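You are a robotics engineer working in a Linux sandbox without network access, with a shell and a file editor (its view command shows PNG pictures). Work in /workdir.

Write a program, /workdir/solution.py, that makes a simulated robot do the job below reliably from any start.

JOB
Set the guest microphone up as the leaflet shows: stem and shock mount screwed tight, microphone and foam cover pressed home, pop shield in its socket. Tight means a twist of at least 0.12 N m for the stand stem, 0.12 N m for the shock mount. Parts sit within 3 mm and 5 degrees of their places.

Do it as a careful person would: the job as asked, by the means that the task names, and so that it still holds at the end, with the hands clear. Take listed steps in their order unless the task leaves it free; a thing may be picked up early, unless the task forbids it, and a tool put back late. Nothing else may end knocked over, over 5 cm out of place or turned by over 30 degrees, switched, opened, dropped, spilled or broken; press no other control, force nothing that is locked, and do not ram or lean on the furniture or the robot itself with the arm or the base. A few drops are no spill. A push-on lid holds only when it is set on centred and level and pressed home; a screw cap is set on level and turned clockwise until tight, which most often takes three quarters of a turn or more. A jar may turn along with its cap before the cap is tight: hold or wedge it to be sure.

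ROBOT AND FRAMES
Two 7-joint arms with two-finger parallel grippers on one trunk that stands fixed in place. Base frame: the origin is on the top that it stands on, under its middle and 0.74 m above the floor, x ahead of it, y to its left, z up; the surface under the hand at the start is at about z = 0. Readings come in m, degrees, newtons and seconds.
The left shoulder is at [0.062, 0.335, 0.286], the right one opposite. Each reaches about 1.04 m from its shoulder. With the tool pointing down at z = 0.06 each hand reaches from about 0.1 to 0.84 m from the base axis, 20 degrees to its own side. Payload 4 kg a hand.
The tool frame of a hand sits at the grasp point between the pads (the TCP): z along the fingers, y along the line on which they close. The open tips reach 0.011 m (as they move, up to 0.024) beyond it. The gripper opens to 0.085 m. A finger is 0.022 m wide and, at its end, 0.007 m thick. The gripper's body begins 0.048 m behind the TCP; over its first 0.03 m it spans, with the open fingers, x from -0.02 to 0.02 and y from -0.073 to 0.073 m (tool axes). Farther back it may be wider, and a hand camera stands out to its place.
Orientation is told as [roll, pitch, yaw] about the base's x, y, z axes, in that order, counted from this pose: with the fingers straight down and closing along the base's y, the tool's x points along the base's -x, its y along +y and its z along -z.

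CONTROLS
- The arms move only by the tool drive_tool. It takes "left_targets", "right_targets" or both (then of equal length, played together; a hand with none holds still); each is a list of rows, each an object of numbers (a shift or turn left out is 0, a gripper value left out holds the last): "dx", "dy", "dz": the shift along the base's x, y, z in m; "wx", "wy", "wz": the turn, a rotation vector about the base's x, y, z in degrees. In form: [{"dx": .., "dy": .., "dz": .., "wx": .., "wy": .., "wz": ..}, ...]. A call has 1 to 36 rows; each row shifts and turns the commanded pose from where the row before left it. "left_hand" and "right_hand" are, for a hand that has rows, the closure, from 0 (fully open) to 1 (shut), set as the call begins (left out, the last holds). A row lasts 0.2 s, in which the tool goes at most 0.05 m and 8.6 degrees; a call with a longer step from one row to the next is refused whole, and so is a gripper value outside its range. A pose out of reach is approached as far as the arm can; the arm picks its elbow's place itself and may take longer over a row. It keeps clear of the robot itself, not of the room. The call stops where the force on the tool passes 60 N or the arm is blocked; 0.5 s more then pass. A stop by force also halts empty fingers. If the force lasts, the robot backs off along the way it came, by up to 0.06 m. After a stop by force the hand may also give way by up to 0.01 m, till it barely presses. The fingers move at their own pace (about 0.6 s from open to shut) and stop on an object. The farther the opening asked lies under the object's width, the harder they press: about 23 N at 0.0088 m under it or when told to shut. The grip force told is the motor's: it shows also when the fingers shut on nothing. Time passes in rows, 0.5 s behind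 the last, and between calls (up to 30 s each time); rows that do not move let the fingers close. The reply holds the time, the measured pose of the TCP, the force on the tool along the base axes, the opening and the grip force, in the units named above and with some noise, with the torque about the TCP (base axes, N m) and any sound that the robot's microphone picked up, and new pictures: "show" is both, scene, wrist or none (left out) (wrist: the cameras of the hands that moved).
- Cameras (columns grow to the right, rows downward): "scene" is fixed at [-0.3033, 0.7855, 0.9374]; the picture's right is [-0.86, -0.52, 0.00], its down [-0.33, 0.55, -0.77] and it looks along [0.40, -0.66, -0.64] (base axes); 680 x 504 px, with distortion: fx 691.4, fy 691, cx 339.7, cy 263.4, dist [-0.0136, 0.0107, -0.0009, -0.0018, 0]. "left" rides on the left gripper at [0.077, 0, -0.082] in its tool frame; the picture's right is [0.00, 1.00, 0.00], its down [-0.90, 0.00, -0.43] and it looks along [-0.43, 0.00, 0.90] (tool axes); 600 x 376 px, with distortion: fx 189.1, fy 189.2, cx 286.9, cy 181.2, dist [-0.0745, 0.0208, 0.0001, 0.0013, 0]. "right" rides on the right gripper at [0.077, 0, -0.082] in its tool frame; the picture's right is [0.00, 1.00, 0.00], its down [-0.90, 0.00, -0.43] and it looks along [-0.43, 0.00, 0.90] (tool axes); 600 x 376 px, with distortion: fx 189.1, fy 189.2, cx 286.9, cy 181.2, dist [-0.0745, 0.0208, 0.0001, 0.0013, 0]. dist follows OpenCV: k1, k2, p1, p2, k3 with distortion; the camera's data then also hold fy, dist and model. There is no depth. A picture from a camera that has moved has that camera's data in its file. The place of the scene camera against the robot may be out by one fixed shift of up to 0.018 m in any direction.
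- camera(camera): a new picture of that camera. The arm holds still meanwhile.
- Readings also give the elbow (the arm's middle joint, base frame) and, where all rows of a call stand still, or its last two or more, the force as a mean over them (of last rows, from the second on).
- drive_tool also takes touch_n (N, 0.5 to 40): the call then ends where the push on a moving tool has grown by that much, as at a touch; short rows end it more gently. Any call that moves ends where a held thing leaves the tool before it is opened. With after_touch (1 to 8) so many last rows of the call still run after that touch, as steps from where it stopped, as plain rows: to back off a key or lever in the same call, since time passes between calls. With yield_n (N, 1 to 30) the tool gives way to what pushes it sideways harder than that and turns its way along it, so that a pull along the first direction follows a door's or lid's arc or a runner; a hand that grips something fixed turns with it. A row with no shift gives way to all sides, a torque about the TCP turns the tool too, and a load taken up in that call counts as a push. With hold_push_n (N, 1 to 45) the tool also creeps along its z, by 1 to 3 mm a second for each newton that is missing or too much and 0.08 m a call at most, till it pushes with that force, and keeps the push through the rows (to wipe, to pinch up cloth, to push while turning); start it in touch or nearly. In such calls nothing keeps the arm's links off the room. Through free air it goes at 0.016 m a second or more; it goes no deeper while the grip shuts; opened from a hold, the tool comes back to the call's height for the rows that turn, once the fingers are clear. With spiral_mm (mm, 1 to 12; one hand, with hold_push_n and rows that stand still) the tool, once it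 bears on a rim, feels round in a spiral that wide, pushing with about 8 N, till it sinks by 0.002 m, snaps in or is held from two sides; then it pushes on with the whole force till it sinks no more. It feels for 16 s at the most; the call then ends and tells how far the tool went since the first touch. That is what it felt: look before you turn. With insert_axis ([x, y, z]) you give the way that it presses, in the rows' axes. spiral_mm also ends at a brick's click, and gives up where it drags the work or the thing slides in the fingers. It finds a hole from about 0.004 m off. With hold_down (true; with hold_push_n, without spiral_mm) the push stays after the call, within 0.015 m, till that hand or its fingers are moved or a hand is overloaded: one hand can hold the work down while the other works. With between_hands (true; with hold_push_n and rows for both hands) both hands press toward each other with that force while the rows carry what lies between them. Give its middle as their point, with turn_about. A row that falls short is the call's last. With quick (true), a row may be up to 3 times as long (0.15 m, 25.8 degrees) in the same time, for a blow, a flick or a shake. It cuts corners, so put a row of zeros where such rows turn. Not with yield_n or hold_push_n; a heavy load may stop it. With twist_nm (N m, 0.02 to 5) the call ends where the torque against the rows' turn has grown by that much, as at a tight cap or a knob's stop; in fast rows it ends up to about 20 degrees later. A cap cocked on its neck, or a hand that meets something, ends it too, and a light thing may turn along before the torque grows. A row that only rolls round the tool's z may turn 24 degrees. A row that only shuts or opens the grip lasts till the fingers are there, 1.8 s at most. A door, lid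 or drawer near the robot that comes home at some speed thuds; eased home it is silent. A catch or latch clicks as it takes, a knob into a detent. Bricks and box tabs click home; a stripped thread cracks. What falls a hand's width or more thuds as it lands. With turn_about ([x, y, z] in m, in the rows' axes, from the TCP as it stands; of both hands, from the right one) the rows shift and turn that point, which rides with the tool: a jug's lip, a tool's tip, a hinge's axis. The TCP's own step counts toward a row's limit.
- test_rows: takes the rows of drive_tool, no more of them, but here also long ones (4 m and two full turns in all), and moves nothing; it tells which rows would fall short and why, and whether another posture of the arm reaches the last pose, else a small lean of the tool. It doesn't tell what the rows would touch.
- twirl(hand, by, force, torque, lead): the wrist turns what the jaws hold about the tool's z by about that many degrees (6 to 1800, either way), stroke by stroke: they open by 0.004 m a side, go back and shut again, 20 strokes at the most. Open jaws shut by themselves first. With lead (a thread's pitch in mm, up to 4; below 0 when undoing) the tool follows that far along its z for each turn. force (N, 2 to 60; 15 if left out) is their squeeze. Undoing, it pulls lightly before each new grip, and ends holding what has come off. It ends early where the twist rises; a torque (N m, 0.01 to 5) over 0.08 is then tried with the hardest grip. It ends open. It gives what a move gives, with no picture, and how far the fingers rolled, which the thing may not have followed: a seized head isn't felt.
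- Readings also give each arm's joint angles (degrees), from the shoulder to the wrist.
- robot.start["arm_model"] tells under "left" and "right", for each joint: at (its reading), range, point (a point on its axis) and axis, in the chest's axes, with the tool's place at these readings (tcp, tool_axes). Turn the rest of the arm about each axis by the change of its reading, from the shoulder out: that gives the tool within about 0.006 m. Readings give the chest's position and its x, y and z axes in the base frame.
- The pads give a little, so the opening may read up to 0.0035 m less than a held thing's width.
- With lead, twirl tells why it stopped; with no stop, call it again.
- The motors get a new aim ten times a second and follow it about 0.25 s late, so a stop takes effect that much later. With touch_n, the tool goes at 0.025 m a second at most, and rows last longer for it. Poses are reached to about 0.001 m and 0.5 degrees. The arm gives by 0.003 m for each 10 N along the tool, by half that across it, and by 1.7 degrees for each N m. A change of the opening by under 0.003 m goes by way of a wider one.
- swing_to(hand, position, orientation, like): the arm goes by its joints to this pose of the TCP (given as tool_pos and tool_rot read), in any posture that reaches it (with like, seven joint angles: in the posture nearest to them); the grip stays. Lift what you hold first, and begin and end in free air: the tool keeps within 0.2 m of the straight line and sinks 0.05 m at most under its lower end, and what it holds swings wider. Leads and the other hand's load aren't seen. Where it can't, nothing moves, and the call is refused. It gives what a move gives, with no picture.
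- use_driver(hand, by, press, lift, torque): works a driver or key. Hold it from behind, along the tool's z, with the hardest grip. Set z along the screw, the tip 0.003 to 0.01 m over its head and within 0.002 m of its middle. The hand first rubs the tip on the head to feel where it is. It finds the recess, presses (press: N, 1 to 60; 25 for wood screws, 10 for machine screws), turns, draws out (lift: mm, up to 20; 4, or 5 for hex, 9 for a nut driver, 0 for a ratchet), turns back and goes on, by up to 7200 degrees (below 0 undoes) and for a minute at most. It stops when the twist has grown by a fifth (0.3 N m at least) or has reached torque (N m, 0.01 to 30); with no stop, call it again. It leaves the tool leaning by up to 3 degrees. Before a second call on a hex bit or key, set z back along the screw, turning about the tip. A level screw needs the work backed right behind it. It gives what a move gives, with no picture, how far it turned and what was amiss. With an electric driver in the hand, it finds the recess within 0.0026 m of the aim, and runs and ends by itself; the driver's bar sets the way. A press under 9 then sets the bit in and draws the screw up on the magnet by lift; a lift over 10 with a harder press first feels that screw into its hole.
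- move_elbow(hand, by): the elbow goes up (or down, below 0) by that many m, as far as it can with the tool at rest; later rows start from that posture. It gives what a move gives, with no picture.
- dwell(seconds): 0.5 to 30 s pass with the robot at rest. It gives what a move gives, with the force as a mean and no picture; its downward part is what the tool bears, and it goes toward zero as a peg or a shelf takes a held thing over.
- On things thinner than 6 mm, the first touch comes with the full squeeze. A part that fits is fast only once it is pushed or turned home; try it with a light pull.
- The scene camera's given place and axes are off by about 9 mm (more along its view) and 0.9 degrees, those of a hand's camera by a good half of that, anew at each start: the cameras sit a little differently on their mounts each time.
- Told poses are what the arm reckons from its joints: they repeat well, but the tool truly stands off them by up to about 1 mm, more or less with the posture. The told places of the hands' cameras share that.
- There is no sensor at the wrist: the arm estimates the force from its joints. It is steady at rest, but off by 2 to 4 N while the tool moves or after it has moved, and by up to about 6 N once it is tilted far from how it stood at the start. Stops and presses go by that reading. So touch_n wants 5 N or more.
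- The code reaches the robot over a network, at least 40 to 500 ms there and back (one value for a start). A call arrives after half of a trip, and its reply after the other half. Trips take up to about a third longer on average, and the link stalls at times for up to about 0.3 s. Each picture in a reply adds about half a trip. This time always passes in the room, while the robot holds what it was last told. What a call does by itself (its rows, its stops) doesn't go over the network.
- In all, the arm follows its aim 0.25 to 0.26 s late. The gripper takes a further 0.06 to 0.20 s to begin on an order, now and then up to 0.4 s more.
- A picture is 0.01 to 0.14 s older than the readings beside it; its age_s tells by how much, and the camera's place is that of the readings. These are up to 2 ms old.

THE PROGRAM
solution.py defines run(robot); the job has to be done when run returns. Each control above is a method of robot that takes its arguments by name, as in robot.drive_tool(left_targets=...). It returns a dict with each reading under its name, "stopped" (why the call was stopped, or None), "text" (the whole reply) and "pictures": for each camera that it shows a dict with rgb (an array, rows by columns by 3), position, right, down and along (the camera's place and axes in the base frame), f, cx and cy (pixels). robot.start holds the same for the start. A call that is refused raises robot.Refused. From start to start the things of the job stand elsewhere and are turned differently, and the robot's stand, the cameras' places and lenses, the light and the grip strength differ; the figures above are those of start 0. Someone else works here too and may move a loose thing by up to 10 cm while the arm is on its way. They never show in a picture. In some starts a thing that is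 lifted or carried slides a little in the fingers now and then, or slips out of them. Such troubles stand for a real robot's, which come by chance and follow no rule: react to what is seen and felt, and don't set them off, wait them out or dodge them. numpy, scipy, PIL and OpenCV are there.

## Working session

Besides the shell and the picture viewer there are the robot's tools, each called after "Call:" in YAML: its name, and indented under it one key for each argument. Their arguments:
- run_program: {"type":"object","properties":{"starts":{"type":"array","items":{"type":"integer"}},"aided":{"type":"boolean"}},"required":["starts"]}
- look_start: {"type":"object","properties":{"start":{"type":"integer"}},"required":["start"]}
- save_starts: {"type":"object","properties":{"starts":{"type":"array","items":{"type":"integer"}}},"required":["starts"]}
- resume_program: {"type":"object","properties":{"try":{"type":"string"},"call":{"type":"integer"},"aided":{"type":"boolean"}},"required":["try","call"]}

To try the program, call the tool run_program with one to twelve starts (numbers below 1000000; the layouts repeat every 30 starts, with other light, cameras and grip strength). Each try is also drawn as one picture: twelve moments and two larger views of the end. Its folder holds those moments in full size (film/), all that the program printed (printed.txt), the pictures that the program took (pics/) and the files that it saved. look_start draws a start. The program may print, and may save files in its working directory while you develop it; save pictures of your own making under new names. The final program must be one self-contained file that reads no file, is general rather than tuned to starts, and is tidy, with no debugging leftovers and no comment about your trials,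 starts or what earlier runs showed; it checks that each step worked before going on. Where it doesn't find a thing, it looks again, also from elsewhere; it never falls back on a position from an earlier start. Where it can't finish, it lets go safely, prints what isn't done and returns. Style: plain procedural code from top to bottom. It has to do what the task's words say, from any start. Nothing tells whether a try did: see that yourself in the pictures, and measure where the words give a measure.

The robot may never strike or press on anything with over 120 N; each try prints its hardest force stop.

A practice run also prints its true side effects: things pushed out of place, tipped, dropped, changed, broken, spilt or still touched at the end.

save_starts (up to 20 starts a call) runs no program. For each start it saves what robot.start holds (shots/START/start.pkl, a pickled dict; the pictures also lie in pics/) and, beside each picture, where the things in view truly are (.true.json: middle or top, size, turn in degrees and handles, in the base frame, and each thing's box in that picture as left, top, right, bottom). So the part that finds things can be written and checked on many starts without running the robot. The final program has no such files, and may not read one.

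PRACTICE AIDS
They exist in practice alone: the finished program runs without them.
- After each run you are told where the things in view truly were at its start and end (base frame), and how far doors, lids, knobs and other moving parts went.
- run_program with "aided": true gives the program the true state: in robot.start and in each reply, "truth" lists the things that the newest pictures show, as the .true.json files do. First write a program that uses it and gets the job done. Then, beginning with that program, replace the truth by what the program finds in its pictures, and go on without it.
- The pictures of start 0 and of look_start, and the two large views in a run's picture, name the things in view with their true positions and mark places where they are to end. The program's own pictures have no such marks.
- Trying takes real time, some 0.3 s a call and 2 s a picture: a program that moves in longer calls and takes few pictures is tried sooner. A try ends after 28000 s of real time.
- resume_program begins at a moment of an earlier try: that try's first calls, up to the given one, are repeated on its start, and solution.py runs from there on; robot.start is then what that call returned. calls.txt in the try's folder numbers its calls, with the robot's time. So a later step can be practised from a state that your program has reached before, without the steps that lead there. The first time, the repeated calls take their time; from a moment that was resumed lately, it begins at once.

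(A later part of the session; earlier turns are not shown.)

```bash
cd /workdir; cat src/10_head.py src/20_geometry.py
```

```text
"""Sets up the guest microphone: stem, shock mount, microphone, foam cover, pop shield.

A pose of a hand is [x, y, z, yaw, lean, roll] (m, degrees). With all angles zero the
fingers point down and close along y; a positive lean lifts the hand camera's side.
"""
import contextlib
import functools
import itertools
import re
from types import SimpleNamespace

import cv2
import numpy as np
from scipy.ndimage import uniform_filter1d
from scipy.optimize import least_squares
from scipy.spatial.distance import cdist
from scipy.spatial.transform import Rotation

SIDE = {"left": 1, "right": -1}
OTHER = {"left": "right", "right": "left"}
UP = np.array([0.0, 0.0, 1.0])
FINGERS_DOWN = np.diag([-1.0, 1.0, -1.0])
UPPER_ARM, FOREARM, WRIST_TO_TCP = 0.4207, 0.3143, 0.3095
WIDEST = 0.085

# The parts in the leaflet's order. Heights count from a part's lower end. A part is a stack of round,
# convex sections, each a list of (height, radius); paint tells its colour between two heights. grip is
# the height at which the TCP takes it, and width what the fingers then measure. Over the table, its lower
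# end first meets its place at rim, has surely found the way in at bite, and is home at seat.
PARTS = {
    "foot": SimpleNamespace(
        sections=[[(0, 0.066), (0.002, 0.0678), (0.008, 0.0675), (0.021, 0.014)],
                  [(0.021, 0.013), (0.026, 0.013)], [(0.026, 0.005), (0.038, 0.005)]],
        paint=[(0, 0.037, "dark")]),
    "stem": SimpleNamespace(
        sections=[[(0, 0.0112), (0.03, 0.0115), (0.054, 0.0115), (0.06, 0.0111)], [(0.06, 0.005), (0.072, 0.005)]],
        paint=[(0, 0.0715, "steel")], grip=0.045, width=0.0226, rim=0.038, bite=0.035, seat=0.026),
    "mount": SimpleNamespace(
        sections=[[(0, 0.0124), (0.016, 0.0124)], [(0.016, 0.016), (0.048, 0.016)], [(0.0317, 0.0272), (0.046, 0.0272)]],
        paint=[(0, 0.048, "dark")], grip=0.038, width=0.054, rim=0.098, bite=0.095, seat=0.086),
    "mic": SimpleNamespace(
        sections=[[(0, 0.0123), (0.03, 0.0123)],
                  [(0.03, 0.012), (0.0415, 0.0183), (0.075, 0.0188), (0.1114, 0.0188), (0.115, 0.0157)]],
        paint=[(0, 0.074, "blue"), (0.074, 0.115, "steel")], grip=0.095, width=0.0373, rim=0.134, bite=0.125, seat=0.1065),
    "foam": SimpleNamespace(
        sections=[[(0, 0.0264), (0.003, 0.027), (0.04, 0.027), (0.0464, 0.0253), (0.0506, 0.021), (0.054, 0.012)]],
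        paint=[(0, 0.054, "orange")], grip=0.034, width=0.054, rim=0.2215, bite=0.209, seat=0.182),
    "shield": SimpleNamespace(
        sections=[[(0, 0.005), (0.024, 0.005)], [(0.024, 0.0083), (0.064, 0.0083)], [(0.064, 0.003), (0.15, 0.003)]],
        paint=[(0.025, 0.064, "dark"), (0.151, 0.23, "dark")], grip=0.21, width=0.01, rim=0.036, bite=0.026, seat=0.012),
}
SCREWED = ("stem", "mount")
PLAINEST_FIRST = ("foam", "shield", "mount", "mic", "stem")
RESTING_TILTS = {"foot": [0], "stem": [0, 90], "mount": [0, 54, 90, 180], "mic": [0, 90], "foam": [0, 90, 180], "shield": [0, 90]}
LINES = {"stem": [(0.03, 0.0115), (0.054, 0.0115)], "mic": [(0.074, 0.0188), (0.115, 0.0157)], "foam": [],
         "mount": [(0.046, 0.0245), (0.046, 0.0272), (0.048, 0.0135), (0.048, 0.016)], "shield": [(0.024, 0.0083)]}
LYING_GRIPS = {"stem": [(0.045, 0.0226), (0.03, 0.0226), (0.012, 0.0226)], "mount": [(0.038, 0.054)],
               "mic": [(0.095, 0.0373), (0.065, 0.0373), (0.018, 0.0246)], "foam": [(0.034, 0.054), (0.02, 0.054)],
               "shield": [(0.046, 0.0166), (0.085, 0.006), (0.12, 0.006)]}
DISC_HEIGHT, DISC_RADIUS, DISC_HALF = 0.19, 0.04, 0.005
SOCKET_OUT, SOCKET_TOP, SOCKET_HALF, SLOT_HALF = 0.062, 0.036, (0.0104, 0.0137), (0.0035, 0.0064)
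BOARD_TOP, PEG_TOP, RING_TOP, RING_OUT = 0.012, 0.023, 0.037, 0.1
LEAFLET_WIDTH, LEAFLET_DEPTH, LEAFLET_HEIGHT = 0.42, 0.193, 0.265

# Colours as ranges of log brightness, log red/green and log green/blue, each against the table top's.
COLOURS = {
    "table": [(-0.55, 0.6), (-0.05, 0.05), (-0.05, 0.065)],
    "wood": [(-1.8, 0.0), (0.13, 0.46), (0.11, 0.6)],
    "orange": [(-1.9, 0.1), (0.47, 0.9), (0.6, 1.4)],
    "blue": [(-1.9, 0.0), (-0.9, -0.13), (-0.9, -0.2)],
    "dark": [(-9.0, -0.85), (-0.3, 1.5), (-0.5, 0.08)],
    "steel": [(-1.3, 0.0), (-0.13, 0.14), (-0.26, 0.12)],
    "paper": [(-0.55, 0.7), (-0.1, 0.03), (-0.2, -0.042)],
}


class Setback(Exception):
    """A step did not work out; the caller may try it another way."""


class Slip(Exception):
    """The held part has left the fingers."""
# ---------------------------------------------------------------- geometry


def wrap(degrees):
    return (degrees + 180.0) % 360.0 - 180.0


def unit(vector):
    return vector / np.linalg.norm(vector, axis=-1, keepdims=True)


def heading(degrees):
    return np.array([np.cos(np.radians(degrees)), np.sin(np.radians(degrees)), 0.0])


def bearing(vector):
    return float(np.degrees(np.arctan2(vector[1], vector[0])))


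def gap(a, b):
    """Distance of two points as seen from above."""
    return float(np.hypot(a[0] - b[0], a[1] - b[1]))


def spin(axis, degrees):
    """Rotation matrix about the x (0), y (1) or z (2) axis."""
    c, s = np.cos(np.radians(degrees)), np.sin(np.radians(degrees))
    i, j = (axis + 1) % 3, (axis + 2) % 3
    matrix = np.eye(3)
    matrix[i, i], matrix[i, j], matrix[j, i], matrix[j, j] = c, -s, s, c
    return matrix


def tool_axes(pose):
    return spin(2, pose[3]) @ spin(0, pose[5]) @ spin(1, pose[4]) @ FINGERS_DOWN


def pose_of(position, axes):
    yaw, roll, lean = Rotation.from_matrix(axes @ FINGERS_DOWN).as_euler("ZXY", degrees=True)
    return np.array([*position, yaw, lean, roll])


def raised(pose, by):
    return np.array(pose, float) + [0, 0, by, 0, 0, 0]


def backed_off(pose, by):
    return np.array(pose, float) - [*(by * tool_axes(pose)[:, 2]), 0, 0, 0]


def slant_of(pose):
    """The angle between the fingers and straight down."""
    return float(np.degrees(np.arccos(np.clip(-tool_axes(pose)[2, 2], -1, 1))))


def chain(a, b, radius, end_radius=None):
    """Balls [x, y, z, r] along a rod from a to b."""
    end_radius = radius if end_radius is None else end_radius
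    count = int(np.linalg.norm(np.subtract(b, a)) / (0.7 * min(radius, end_radius))) + 2
    return np.linspace([*a, radius], [*b, end_radius], count)


def placed(balls, position, axes):
    return np.column_stack([balls[:, :3] @ axes.T + position, balls[:, 3]])


def lowest(balls, pose=None):
    """The height of the lowest point of balls, which ride with the tool if a pose is given."""
    balls = balls if pose is None else placed(balls, pose[:3], tool_axes(pose))
    return float((balls[:, 2] - balls[:, 3]).min())


def rooms_between(balls, others):
    """For each of the balls, the room between it and the nearest of the others."""
    return (cdist(balls[:, :3], others[:, :3]) - balls[:, 3:] - others[:, 3]).min(axis=1)


def room_between(balls, others):
    return float(rooms_between(balls, others).min())


# ---------------------------------------------------------------- the robot's body


def shoulder(hand):
    return np.array([0.06, 0.33 * SIDE[hand], 0.2858])


def posture(hand, pose):
    """Joint angles, elbow and wrist with the elbow up; None outside the joints' comfortable range."""
    axes = tool_axes(pose)
    wrist = pose[:3] - WRIST_TO_TCP * axes[:, 2]
    reach = wrist - shoulder(hand)
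    span, out = np.linalg.norm(reach), np.hypot(reach[0], reach[1])
    if not 0.255 < span < 0.722 or out < 0.09:
        return None
    pan = bearing(reach)
    bend = np.degrees(np.arccos((span**2 - UPPER_ARM**2 - FOREARM**2) / (2 * UPPER_ARM * FOREARM)))
    lift = np.degrees(np.arctan2(out, reach[2])
                      - np.arccos((span**2 + UPPER_ARM**2 - FOREARM**2) / (2 * span * UPPER_ARM)))
    rest = (spin(2, pan) @ spin(1, lift + bend)).T @ axes @ spin(2, 180)
    twist, flex = bearing(rest[:, 2]), np.degrees(np.arccos(np.clip(rest[2, 2], -1, 1)))
    roll = bearing([-rest[2, 0], rest[2, 1]])
    if abs(pan) > 160 or abs(twist) > 140 or not 12 < flex < 113 or abs(roll) > 165:
        return None
    side = SIDE[hand]
    joints = [-side * pan, lift, 0.0, bend, side * twist, flex, side * roll]
    elbow = shoulder(hand) + UPPER_ARM * (spin(2, pan) @ spin(1, lift))[:, 2]
    return SimpleNamespace(joints=joints, elbow=elbow, wrist=wrist)


def tip_reach(opening):
    """How far the finger tips stand beyond the TCP."""
    return np.sqrt(0.057**2 - (opening / 2 - 0.004) ** 2) - 0.0328


def finger_corners(*openings):
    """The outer corners of the finger tips at these openings, as balls without size in the tool frame."""
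    return np.array([(x, side * (opening / 2 + 0.007), tip_reach(opening), 0)
                     for opening in openings for x in (-0.011, 0.011) for side in (-1, 1)])


def hand_balls(opening):
    """The fingers, gripper body, camera and wrist as balls in the tool frame."""
    half, tip = opening / 2, tip_reach(opening)
    balls = [(0.077, 0, -0.092, 0.028), (0.045, 0, -0.115, 0.025)]
    balls += [(0.062, y, -0.155, 0.024) for y in (-0.028, 0, 0.028)]
    balls += [(0, 0, -0.092, 0.04)] + [(0, 0, z, 0.047) for z in np.arange(-0.13, -0.32, -0.035)]
    for s in (-1, 1):
        balls += [(x, s * (half + 0.0035), tip - back, 0.004)
                  for x in (-0.007, 0.007) for back in (0.004, 0.012, 0.02)]
        balls += [(0, s * (half + 0.007), tip - 0.032, 0.011), (0, s * (half + 0.012), tip - 0.048, 0.015),
                  (0, s * (0.044 + 0.12 * opening), -0.052, 0.019), (0, s * 0.04, -0.075, 0.022),
                  (0, s * 0.015, -0.068, 0.02)]
    return np.array(balls)


@functools.cache
def fixed_balls():
    """The mast with its bracket, and the two arms' columns."""
    parts = [chain([0, 0, 0.02], [0, 0, 0.04], 0.052), chain([0, 0, 0.05], [0, 0, 0.1], 0.03),
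             chain([-0.1, 0, 0.103], [0.055, 0, 0.103], 0.03), chain([0, 0, 0.11], [-0.17, 0, 0.8], 0.025)]
    for hand in SIDE:
        foot = shoulder(hand) * [1, 1, 0]
        parts += [chain(foot, foot + 0.08 * UP, 0.048), chain(foot + 0.1 * UP, foot + 0.16 * UP, 0.048),
                  chain(foot + 0.2 * UP, shoulder(hand), 0.055, 0.068)]
    return np.vstack(parts)


def arm_at(hand, pose, opening, elbow=None):
    """An arm, hand included, at a pose; with the elbow up unless its place is given."""
    elbow = posture(hand, pose).elbow if elbow is None else np.array(elbow)
    return np.vstack([chain(shoulder(hand), elbow, 0.062), chain(elbow, backed_off(pose, WRIST_TO_TCP)[:3], 0.056),
                      placed(hand_balls(opening), pose[:3], tool_axes(pose))])


def arm_balls(job, hand):
    """An arm as it stands now."""
    return arm_at(hand, where(job, hand), opening_of(job, hand), job.now[hand + "_elbow"])


# ---------------------------------------------------------------- the things on the table


def thing_at(base, yaw=0.0, tilt=0.0, roll=0.0):
    """A thing with its lower end at base; its z axis is tilted toward the yaw's heading."""
    return SimpleNamespace(base=np.array(base, float), axes=spin(2, yaw) @ spin(1, tilt) @ spin(2, roll))


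def stands(thing):
    return thing.axes[2, 2] > 0.98


def length_of(name):
    return DISC_HEIGHT + DISC_RADIUS if name == "shield" else max(section[-1][0] for section in PARTS[name].sections)


def radius_at(name, z):
    return max(np.interp(z, *np.transpose(section), left=0, right=0) for section in PARTS[name].sections)


def middle_of(name, thing):
    return thing.base + thing.axes[:, 2] * length_of(name) / 2


def ring(count):
    angles = np.linspace(0, 2 * np.pi, count, endpoint=False)
    return np.column_stack([np.cos(angles), np.sin(angles), 0 * angles])


@functools.cache
def part_balls(name):
    """A part as balls in its own frame."""
    top = np.vstack(PARTS[name].sections)[:, 0].max()
    balls = []
    for z in np.linspace(0.002 if name == "foot" else 0.005, top - 0.005, int(top / 0.011) + 1):
        radius = radius_at(name, z)
        size = min(radius, 0.0115 if radius < 0.012 else 0.007)
        balls += [(*point, size) for point in ring(int((radius - size) * 550) + 1) * (radius - size) + z * UP]
    if name == "foot":
        balls += [(SOCKET_OUT, y, z, 0.011) for y in (-0.008, 0.008) for z in (0.012, 0.026)]
    if name == "shield":
        balls += [(0, r * y, DISC_HEIGHT + r * z, 0.0055) for r in (0.017, 0.035) for y, z, _ in ring(int(r * 700))]
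    return np.array(balls)


def balls_of(name, thing):
    return placed(part_balls(name), thing.base, thing.axes)


def leaflet_points(leaflet, across, up):
    """Points of the leaflet's face; across runs from -1 to 1, up from 0 to 1."""
    local = np.stack([up * LEAFLET_DEPTH, across * LEAFLET_WIDTH / 2, up * LEAFLET_HEIGHT], axis=-1)
    return local @ leaflet.axes.T + leaflet.base


def held_thing(job):
    """The held part in the base frame."""
    pose = where(job, job.held.hand)
    return SimpleNamespace(base=pose[:3] + tool_axes(pose) @ job.held.base, axes=tool_axes(pose) @ job.held.axes)


def robot_balls(job, hand):
    """The rest of the robot, as a hand meets it: the other arm is parked, unless it is waiting with a part."""
    other = OTHER[hand]
    arm = arm_balls(job, other) if job.waiting == other else arm_at(other, park_poses(other)[-1], 0)
    return np.vstack([fixed_balls(), arm + [0, 0, 0, 0.01], *job.berths[hand]])


def obstacle_balls(job, hand, leave_out=()):
    """All that a hand has to keep off."""
    parts = [robot_balls(job, hand), job.boards, job.wall]
    if job.held and job.held.hand == OTHER[hand] == job.waiting:
        parts.append(balls_of(job.held.name, held_thing(job)))
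    parts += [balls_of(name, thing) for name, thing in job.things.items() if name not in leave_out]
    if job.leaflet:
        face = leaflet_points(job.leaflet, *np.meshgrid(np.linspace(-1, 1, 18), np.linspace(0, 1, 14))).reshape(-1, 3)
        parts.append(np.column_stack([face, np.full(len(face), 0.018)]))
    return np.vstack(parts)
```

```bash
cd /workdir; cat src/30_motion.py src/40_cameras.py
```

```text
# ---------------------------------------------------------------- moving

CRUISE = 0.085


def where(job, hand):
    """The pose that the arm reads; job.aim holds the one it was last told."""
    axes = Rotation.from_euler("xyz", job.now[hand + "_tool_rot"], degrees=True).as_matrix()
    return pose_of(job.now[hand + "_tool_pos"], axes @ FINGERS_DOWN)


def opening_of(job, hand):
    return job.now[hand + "_opening"]


def closure_for(opening):
    return float(np.clip(1 - opening / WIDEST, 0, 1))


def command(job, control, **arguments):
    """Calls a control of the robot and keeps its readings."""
    try:
        reply = getattr(job.robot, control)(**arguments)
    except job.robot.Refused as refusal:
        raise Setback(f"{control} was refused: {refusal}") from refusal
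    if "left_tool_pos" in reply:
        job.now = reply
        job.heard += str(reply.get("heard", ""))
    if control in ("twirl", "swing_to"):
        job.aim[arguments["hand"]] = where(job, arguments["hand"])
    return reply


def first_that_works(action, options, tries=4):
    """Does the action with one option after the other until it meets no setback."""
    setback = Setback("no way to do it within reach")
    for option in itertools.islice(options, tries):
        try:
            return action(option)
        except Setback as latest:
            setback = latest
    raise setback


def rows_along(poses):
    rows = []
    for a, b in zip(poses, poses[1:]):
        turn = Rotation.from_matrix(tool_axes(b) @ tool_axes(a).T).as_rotvec(degrees=True)
        rows.append(dict(zip(("dx", "dy", "dz", "wx", "wy", "wz"), map(float, [*(b - a)[:3], *turn]))))
    return rows


def fell_short(reply):
    return any("out of reach" in key for key in reply)


def drive(job, hand, poses, **options):
    """Drives one hand through the poses (the first is where it is), up to the first stop."""
    rows = rows_along(poses)
    for first in range(0, len(rows), 36):
        reply = command(job, "drive_tool", **{hand + "_targets": rows[first:first + 36]}, **options)
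        if reply["stopped"] or fell_short(reply):
            poses = [where(job, hand)]
            break
    job.aim[hand] = np.array(poses[-1], float)
    if job.held and opening_of(job, job.held.hand) < max(job.held.width - 0.005, 0.002):
        raise Slip(f"the {job.held.name} slipped out of the fingers")
    return reply


def hold(job, hand, rows=1, **options):
    return drive(job, hand, [job.aim[hand]] * (rows + 1), **options)


def set_fingers(job, hand, opening):
    hold(job, hand, 2, **{hand + "_hand": closure_for(opening)})
    return opening_of(job, hand)


def straight(start, goal, step=0.03):
    """Poses on the straight way, at most a row apart."""
    change = np.array(goal, float) - start
    change[3] = wrap(change[3])
    count = int(max(np.linalg.norm(change[:3]) / step, np.linalg.norm(change[3:]) / 6)) + 1
    return list(np.linspace(start, start + change, count + 1))


def follow(job, hand, poses):
    reply = drive(job, hand, poses)
    if reply["stopped"] or fell_short(reply):
        raise Setback(f"the {hand} arm did not get through: {reply['stopped'] or 'out of reach'}")


def move(job, hand, goal, step=0.03):
    follow(job, hand, straight(job.aim[hand], goal, step))


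def settle(job, hand, goal):
    """Goes to the goal, and once more if the reading is still well off it."""
    move(job, hand, goal, 0.015)
    error = where(job, hand) - goal
    if np.linalg.norm(error[:3]) > 0.0008 or np.abs(wrap(error[3:])).max() > 0.6:
        job.aim[hand] = where(job, hand)
        move(job, hand, goal)


def raise_elbow(job, hand):
    """Brings the elbow back on top, which is the posture that all plans assume."""
    planned = posture(hand, where(job, hand))
    if planned and np.linalg.norm(planned.elbow - job.now[hand + "_elbow"]) > 0.06:
        command(job, "move_elbow", hand=hand, by=0.4)


def in_reach(job, hand, poses):
    """Asks the robot whether the arm can follow these poses from where it stands.

    Where the robot keeps a wider berth round itself than the plan did, later plans do so too.
    """
    poses = [poses[k] for k in np.unique(np.linspace(0, len(poses) - 1, 37).round().astype(int))]
    verdict = command(job, "test_rows", **{hand + "_targets": rows_along(poses)})["text"]
    too_close = re.search(r"row (\d+): the arm would meet", verdict)
    balls = leading_balls(hand, poses[int(too_close[1])], hand_balls(opening_of(job, hand))) if too_close else None
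    if balls is not None:
        robot = robot_balls(job, hand)
        rooms = rooms_between(robot, balls)
        if 0 < rooms.min() < 0.02:
            job.berths[hand].append(robot[rooms.argmin()] + [0, 0, 0, rooms.min() + 0.005])
    return "fall short" not in verdict


def leading_balls(hand, pose, body):
    """The hand (balls in the tool frame) and the forearm at a pose; None if that is out of reach."""
    arm = posture(hand, pose)
    if arm is None:
        return None
    return np.vstack([placed(body, pose[:3], tool_axes(pose)), np.linspace([*arm.elbow, 0.06], [*arm.wrist, 0.056], 6)])


def room_at(hand, pose, body, obstacles):
    """Least room round the hand and the forearm; -1 if out of reach."""
    balls = leading_balls(hand, pose, body)
    if balls is None:
        return -1.0
    low, high = balls[:, :3].min(axis=0) - 0.12, balls[:, :3].max(axis=0) + 0.12
    near = ((obstacles[:, :3] + obstacles[:, 3:] > low) & (obstacles[:, :3] - obstacles[:, 3:] < high)).all(axis=1)
    return min(room_between(balls, obstacles[near]), 0.06) if near.any() else 0.06


def station_of(hand, pose):
    """A pose as the arm sees it: the wrist's bearing, distance and height from the shoulder, and the hand's angles."""
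    wrist, arm = backed_off(pose, WRIST_TO_TCP)[:3] - shoulder(hand), posture(hand, pose)
    wound = 180 - SIDE[hand] * arm.joints[6] if arm else 180
    yaw = wound + wrap(pose[3] - bearing(wrist) - wound)
    return np.array([bearing(wrist), np.hypot(wrist[0], wrist[1]), wrist[2], yaw, *pose[4:]])


def strain(hand, pose):
    """0 where a slanting hand can come and go with ease, 1 and more at the ends of the arm's range."""
    pan, out, z = station_of(hand, pose)[:3]
    span = np.hypot(out, z)
    return slant_of(pose) / 45 * max(0, (0.33 - span) / 0.075, (span - 0.68) / 0.08, (0.15 - out) / 0.06, (abs(pan) - 100) / 40)


def pose_at(hand, station):
    """The pose at a station, which is first drawn into the arm's range."""
    pan, out, z, yaw, lean, roll = station
    out = np.clip(out, np.sqrt(max(0.2551**2 - z**2, 0.0901**2)), np.sqrt(max(0.7219**2 - z**2, 0.01)))
    return backed_off([*(shoulder(hand) + out * heading(pan) + z * UP), wrap(pan + yaw), lean, roll], -WRIST_TO_TCP)


def poses_between(hand, a, b):
    """Poses from one station to another, the first left out."""
    count = int(np.linalg.norm((b - a) * [0.0175 * max(a[1], b[1]), 1, 1, 0.004, 0.005, 0.005]) / 0.03) + 1
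    return [pose_at(hand, station) for station in np.linspace(a, b, count + 1)[1:]]


def routes(hand, start, goal, body, obstacles):
    """Free routes to the goal, as poses: the roomy, plain and low ones first."""
    if room_at(hand, goal, body, obstacles) < -0.002:
        return
    a, b = station_of(hand, start), station_of(hand, goal)
    ends = [(pose, room_at(hand, pose, body, obstacles) if posture(hand, pose) else 0, lowest(body, pose))
            for pose in (start, goal)]
    least = min(a[2], b[2])
    if gap(start, goal) > 0.12 or np.abs(wrap(goal - start)[3:]).max() > 30:
        least = max(station[2] + CRUISE - low for station, (_, _, low) in zip((a, b), ends))
    for margin, tries in ((0.035, 100), (0.015, 500), (0.005, 500)):
        free = functools.partial(way_is_free, hand, body, obstacles, ends, margin)
        plain = ([a] + [raised(end, z - end[2]) for end in (a, b) if z > end[2] + 0.002] + [b]
                 for z in np.arange(least, least + 0.4, 0.05))
        for stations in itertools.chain(filter(free, plain), detours(a, b, free, tries)):
            poses = [start] + [pose for pair in zip(stations, stations[1:]) for pose in poses_between(hand, *pair)]
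            yield [start] + [pose for pair in zip(poses, poses[1:]) for pose in straight(*pair, 0.04)[1:]]


def way_is_free(hand, body, obstacles, ends, margin, stations):
    """Whether the way through the stations keeps a margin; near its ends a route may be as tight and low as they are."""
    poses = [pose for pair in zip(stations, stations[1:]) for pose in poses_between(hand, *pair)]
    for pose in poses[3::7] + poses:
        needed, floor = margin, CRUISE - 0.03
        for end, room, low in ends:
            away = gap(pose, end) + 0.001 * np.abs(wrap(pose - end)[3:]).sum()
            needed, floor = min(needed, room - 0.003 + 0.25 * away), min(floor, low - 0.003 + 0.25 * away)
        if lowest(body, pose) < floor or room_at(hand, pose, body, obstacles) < needed:
            return False
    return True


def detours(a, b, free, tries):
    """Stations from a to b, found by growing a tree of free steps from each end until the two can be joined."""
    scale = np.array([0.009, 1, 1, 0.002, 0.006, 0.008])
    random = np.random.default_rng(0)
    trees = [[[a]], [[b]]]
    for attempt in range(tries):
        own, other = trees[attempt % 2], trees[1 - attempt % 2]
        aim = own[random.integers(len(own))][-1] + (random.normal(0, 0.08, 6) + [0, 0, 0.02, 0, 0, 0]) / scale
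        path = min(own, key=lambda path: np.linalg.norm((path[-1] - aim) * scale))
        step = path[-1] + random.uniform(0.2, 0.8) * (aim - path[-1])
        if free([path[-1], step]):
            own.append(path + [step])
            onward = min(other, key=lambda path: np.linalg.norm((path[-1] - step) * scale))
            if free([step, onward[-1]]):
                stations = (own[-1] + onward[::-1])[::-1 if attempt % 2 else 1]
                kept = [0]
                while kept[-1] < len(stations) - 1:
                    kept.append(next((k for k in range(len(stations) - 1, kept[-1] + 1, -1)
                                      if free([stations[kept[-1]], stations[k]])), kept[-1] + 1))
                yield [stations[k] for k in kept]
                return


def body_of(job, hand):
    balls = hand_balls(WIDEST if hand in job.parked else opening_of(job, hand))
    held = job.held
    return np.vstack([balls, balls_of(held.name, held)]) if held and held.hand == hand else balls


def travel(job, hand, goal, reset=True):
    """Takes the hand, and what it holds, to the goal by a free route."""
    employ(job, hand)
    if reset and abs(job.now[hand + "_joint angles"][2]) > 70:
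        with contextlib.suppress(Setback):
            reset_posture(job, hand)
    free_routes = routes(hand, job.aim[hand], np.array(goal, float), body_of(job, hand), obstacle_balls(job, hand))
    poses = None
    for poses in itertools.islice(free_routes, 3):
        if in_reach(job, hand, poses):
            follow(job, hand, poses)
            raise_elbow(job, hand)
            return
    if poses is None or not reset:
        raise Setback(f"no free way for the {hand} hand")
    reset_posture(job, hand)
    travel(job, hand, goal, reset=False)


def swing(job, hand, pose):
    """Goes by the joints to the pose, in the elbow-up posture; for free air only."""
    angles = Rotation.from_matrix(tool_axes(pose) @ FINGERS_DOWN).as_euler("xyz", degrees=True)
    reply = command(job, "swing_to", hand=hand, position=pose[:3].tolist(), orientation=angles.tolist(),
                    like=[float(angle) for angle in posture(hand, pose).joints])
    if reply["stopped"]:
        raise Setback(f"the {hand} arm was stopped: {reply['stopped']}")


def reset_posture(job, hand):
    """Rises to where there is room and untwists an arm whose elbow has wandered."""
    body, obstacles = body_of(job, hand), obstacle_balls(job, hand)
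    if not in_reach(job, hand, [job.aim[hand], raised(job.aim[hand], 0.03)]):
        ease_outward(job, hand, body, obstacles)
    here = station_of(hand, job.aim[hand])
    here[2] = max(here[2], 0.36 + 0.4 * max(body[:, 2].max() - 0.03, 0))
    drawn_in, ahead = (np.array([pan, 0.25, here[2], here[3], 0, 0]) for pan in (here[0], 0))

    def untwist(pose):
        travel(job, hand, pose, reset=False)
        swing(job, hand, pose)

    poses = poses_between(hand, here, drawn_in) + poses_between(hand, drawn_in, ahead)
    first_that_works(untwist, [pose for pose in poses if room_at(hand, pose, body, obstacles) > 0.055][::5], tries=3)


def ease_outward(job, hand, body, obstacles):
    """Frees an arm whose elbow has strayed to the mast, by taking the hand up and away from there."""
    for x, y in ((0.04, 0.06), (0, 0.06), (0.06, 0)):
        poses = straight(job.aim[hand], job.aim[hand] + [x, y * SIDE[hand], 0.05, 0, 0, 0], 0.01)
        if min(room_at(hand, pose, body, obstacles) for pose in poses[2:]) > 0 and in_reach(job, hand, poses):
            follow(job, hand, poses)
            return


def park_poses(hand):
    """The stations of an arm that turns out of the other's way, close round its own column."""
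    poses = []
    for angle, out in ((-25, 0.13), (130, 0.13), (135, 0.28)):
        spot = shoulder(hand) + out * heading(SIDE[hand] * angle)
        poses.append(np.array([spot[0], spot[1], 0.42, SIDE[hand] * (angle + 90), 0, 0]))
    return poses


def park(job, hand):
    if hand not in job.parked:
        job.busy = hand
        travel(job, hand, park_poses(hand)[0])
        set_fingers(job, hand, 0)
        for station in park_poses(hand):
            swing(job, hand, station)
        job.parked.add(hand)
        job.busy, job.waiting = job.waiting, None


def employ(job, hand):
    """Makes this hand the one at work: the other is parked, this one comes round."""
    if job.busy == hand:
        return
    if job.waiting != OTHER[hand]:
        park(job, OTHER[hand])
    if hand in job.parked:
        for station in park_poses(hand)[1::-1]:
            swing(job, hand, station)
        set_fingers(job, hand, WIDEST)
        job.parked.remove(hand)
    job.busy = hand


def unfold(job):
    """Brings both arms from wherever they start to the elbow-up posture over the table."""
    for hand in SIDE:
        pose = job.aim[hand]
        inward = 0.04 * unit((shoulder(hand) - pose[:3]) * [1, 1, 0])
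        drive(job, hand, straight(pose, raised(pose, max(0.34 - pose[2], 0.01)) + [*inward, 0, 0, 0]))
    ready = {hand: np.array([0.28, 0.17 * side, 0.4, 0, 0, 0]) for hand, side in SIDE.items()}
    for hand in sorted(SIDE, key=lambda hand: SIDE[hand] * job.aim[hand][1]):
        drive(job, hand, straight(job.aim[hand], ready[hand]))
    for hand in SIDE:
        swing(job, hand, ready[hand])
# ---------------------------------------------------------------- cameras

CAMERA_PLACE = np.array([0.077, 0, -0.082])
OPPONENT_COLOURS = np.array([[0.33, 0.34, 0.33], [1.5, -1.5, 0.0], [1.0, 1.0, -2.0]], np.float32)
LOG_COLOURS = np.array([[0.33, 0.34, 0.33], [1.0, -1.0, 0.0], [0.0, 1.0, -1.0]], np.float32)


def take_view(job, hand):
    """A picture of the hand's camera, taken at rest, with the robot as it stood."""
    picture = hold(job, hand, show="wrist")["pictures"][hand]
    lens = SimpleNamespace(focal=np.array([picture["f"], picture["fy"]]), middle=np.array([picture["cx"], picture["cy"]]),
                           dist=np.array(picture["dist"], float))
    view = SimpleNamespace(hand=hand, rgb=np.asarray(picture["rgb"], np.uint8), lens=lens, tool=where(job, hand),
                           told_place=np.array(picture["position"], float),
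                           told_axes=np.column_stack([picture["right"], picture["down"], picture["along"]]),
                           robot=np.vstack([fixed_balls(), arm_balls(job, "left"), arm_balls(job, "right")]))
    return develop(job, view)


def develop(job, view):
    """Adds what the searches need: the corrected camera, the colours, and where the robot is not in the way."""
    aim_camera(view, job.corrections.get(view.hand, np.zeros(6)))
    blurred = cv2.GaussianBlur(view.rgb.astype(np.float32), (0, 0), 0.7)
    view.smooth = blurred @ OPPONENT_COLOURS.T
    height, width = blurred.shape[:2]
    coarse = np.stack(np.meshgrid(np.arange(1.5, width, 4), np.arange(1.5, height, 4)), axis=-1)
    flat = cv2.undistortPoints(((coarse - view.lens.middle) / view.lens.focal).reshape(-1, 1, 2), np.eye(3), view.lens.dist)
    rays = np.column_stack([flat[:, 0], np.ones(len(flat))]) @ view.axes.T
    blocked = hidden(view.place, view.place + 2 * rays, view.robot + [0, 0, 0, 0.003]).reshape(coarse.shape[:2])
    view.clear = cv2.resize(1 - blocked.astype(np.float32), (width, height))
    shade = np.log(blurred + 3) @ LOG_COLOURS.T
    if view.hand not in job.table_shades:
        pixels = project(view, floor_grid((0.05, 0.4), (-0.3, 0.3), 0.015)).reshape(-1, 2)
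        shades = sample(shade, pixels[sample(view.clear, pixels) > 0.9])
        alike = cdist(*[shades / [0.2, 0.025, 0.025]] * 2) < 1
        job.table_shades[view.hand] = np.median(shades[alike[alike.sum(axis=1).argmax()]], axis=0)
    view.shade = shade - job.table_shades[view.hand]
    return view


def likeness(shades, colour):
    """From 0 to 1, how well shades agree with a named colour."""
    low, high = np.array(COLOURS[colour], np.float32).T
    return np.clip(0.5 + np.minimum(shades - low, high - shades) / np.float32([0.3, 0.04, 0.05]), 0, 1).min(axis=-1)


def floor_grid(xs, ys, step):
    x, y = np.meshgrid(np.arange(*xs, step), np.arange(*ys, step))
    return np.stack([x, y, 0 * x], axis=-1)


def hidden(eye, points, balls):
    """Which points have a ball between them and the eye; the balls round the eye itself don't count."""
    balls = balls[np.linalg.norm(balls[:, :3] - eye, axis=1) > balls[:, 3] + 0.005]
    sight, centres = points - eye, balls[:, :3] - eye
    ahead = unit(sight) @ centres.T
    along = np.clip(ahead, 0, np.linalg.norm(sight, axis=1, keepdims=True))
    return ((centres**2).sum(axis=1) - 2 * along * ahead + along**2 < balls[:, 3] ** 2).any(axis=1)


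def in_sight(pose, points, body, screens=np.zeros((0, 4))):
    """Whether the camera of a hand at a pose sees the points past the hand's body and the screens."""
    axes = tool_axes(pose)
    return not hidden(pose[:3] + axes @ CAMERA_PLACE, points, np.vstack([screens, placed(body, pose[:3], axes)])).any()


def viewpoints(job, hand, name, earlier=(), above=0.05):
    """Poses for a close look at a thing, best first; turned away from the earlier ones if any are given."""
    thing = job.things[name]
    point, balls = middle_of(name, thing), balls_of(name, thing)
    body, obstacles = body_of(job, hand), obstacle_balls(job, hand)
    screens = obstacle_balls(job, hand, leave_out=[name] + job.on_stand * (name == "foot"))
    screens = screens[(screens[:, 2] > 0.045) & (np.linalg.norm(screens[:, :2] - point[:2], axis=1) > screens[:, 3] + 0.02)]
    options = []
    for yaw, rise, back in itertools.product(range(0, 360, 30), np.arange(above, 0.36, 0.045), (-0.02, 0.025, 0.05, 0.077, 0.12)):
        spot = point + (CAMERA_PLACE[0] - back) * heading(yaw)
        cost = rise + 0.5 * abs(back - 0.025) + 0.0001 * abs(wrap(yaw - job.aim[hand][3])) + 0.015 * whim(job)
        cost += sum(0.12 * max(1 - abs(wrap(yaw - other[3])) / 100, 0) for other in earlier)
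        options.append((cost, np.array([spot[0], spot[1], balls[:, 2].max() + rise, yaw, 0, 0])))
    for _, pose in sorted(options, key=lambda option: option[0]):
        eye = pose[:3] + tool_axes(pose) @ CAMERA_PLACE
        outward, _, depth = ((balls[:, :3] - eye) @ tool_axes(pose)).T
        in_frame = (outward + balls[:, 3] < 0.3 * depth).all()
        if (in_frame and lowest(body, pose) > 0.04 and room_at(hand, pose, body, obstacles) > 0.025
                and not hidden(eye, point + 0.012 * ring(4), screens).any()
                and (name == "foot" or in_sight(pose, balls[:, :3], body + [0, 0, 0, 0.008]))):
            yield pose


def look_from(job, hand, poses):
    def look(pose):
        travel(job, hand, pose)
        return take_view(job, hand)
    return first_that_works(look, poses)


def aim_camera(view, correction):
    """Sets the view's place and axes: those told, corrected by a shift and a turn in the camera's own frame."""
    view.place = view.told_place + view.told_axes @ correction[:3]
    view.axes = view.told_axes @ Rotation.from_rotvec(correction[3:]).as_matrix()
    return view


def project(view, points):
    """Pixels of points; those behind the camera or far outside its field come out far off the picture."""
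    local = (points - view.place) @ view.axes
    depth = np.maximum(local[..., 2], 1e-4)
    x, y = local[..., 0] / depth, local[..., 1] / depth
    k1, k2, p1, p2, k3 = view.lens.dist
    square = np.minimum(x * x + y * y, 6.0)
    scale = 1 + square * (k1 + square * (k2 + square * k3))
    bent = np.stack([x * scale + 2 * p1 * x * y + p2 * (square + 2 * x * x),
                     y * scale + 2 * p2 * x * y + p1 * (square + 2 * y * y)], axis=-1)
    return np.where(square[..., None] < 6, bent * view.lens.focal + view.lens.middle, -1000.0)


def sample(image, pixels, outside=0.0):
    """The image's values at pixels of any array shape, interpolated."""
    flat = pixels.reshape(-1, 2).astype(np.float32)
    padded = np.resize(flat, (len(flat) // 1000 + 1, 1000, 2))
    values = cv2.remap(image, padded, None, cv2.INTER_LINEAR, borderValue=(outside,) * 4)
    return values.reshape(-1, *image.shape[2:])[:len(flat)].reshape(*pixels.shape[:-1], *image.shape[2:])
```

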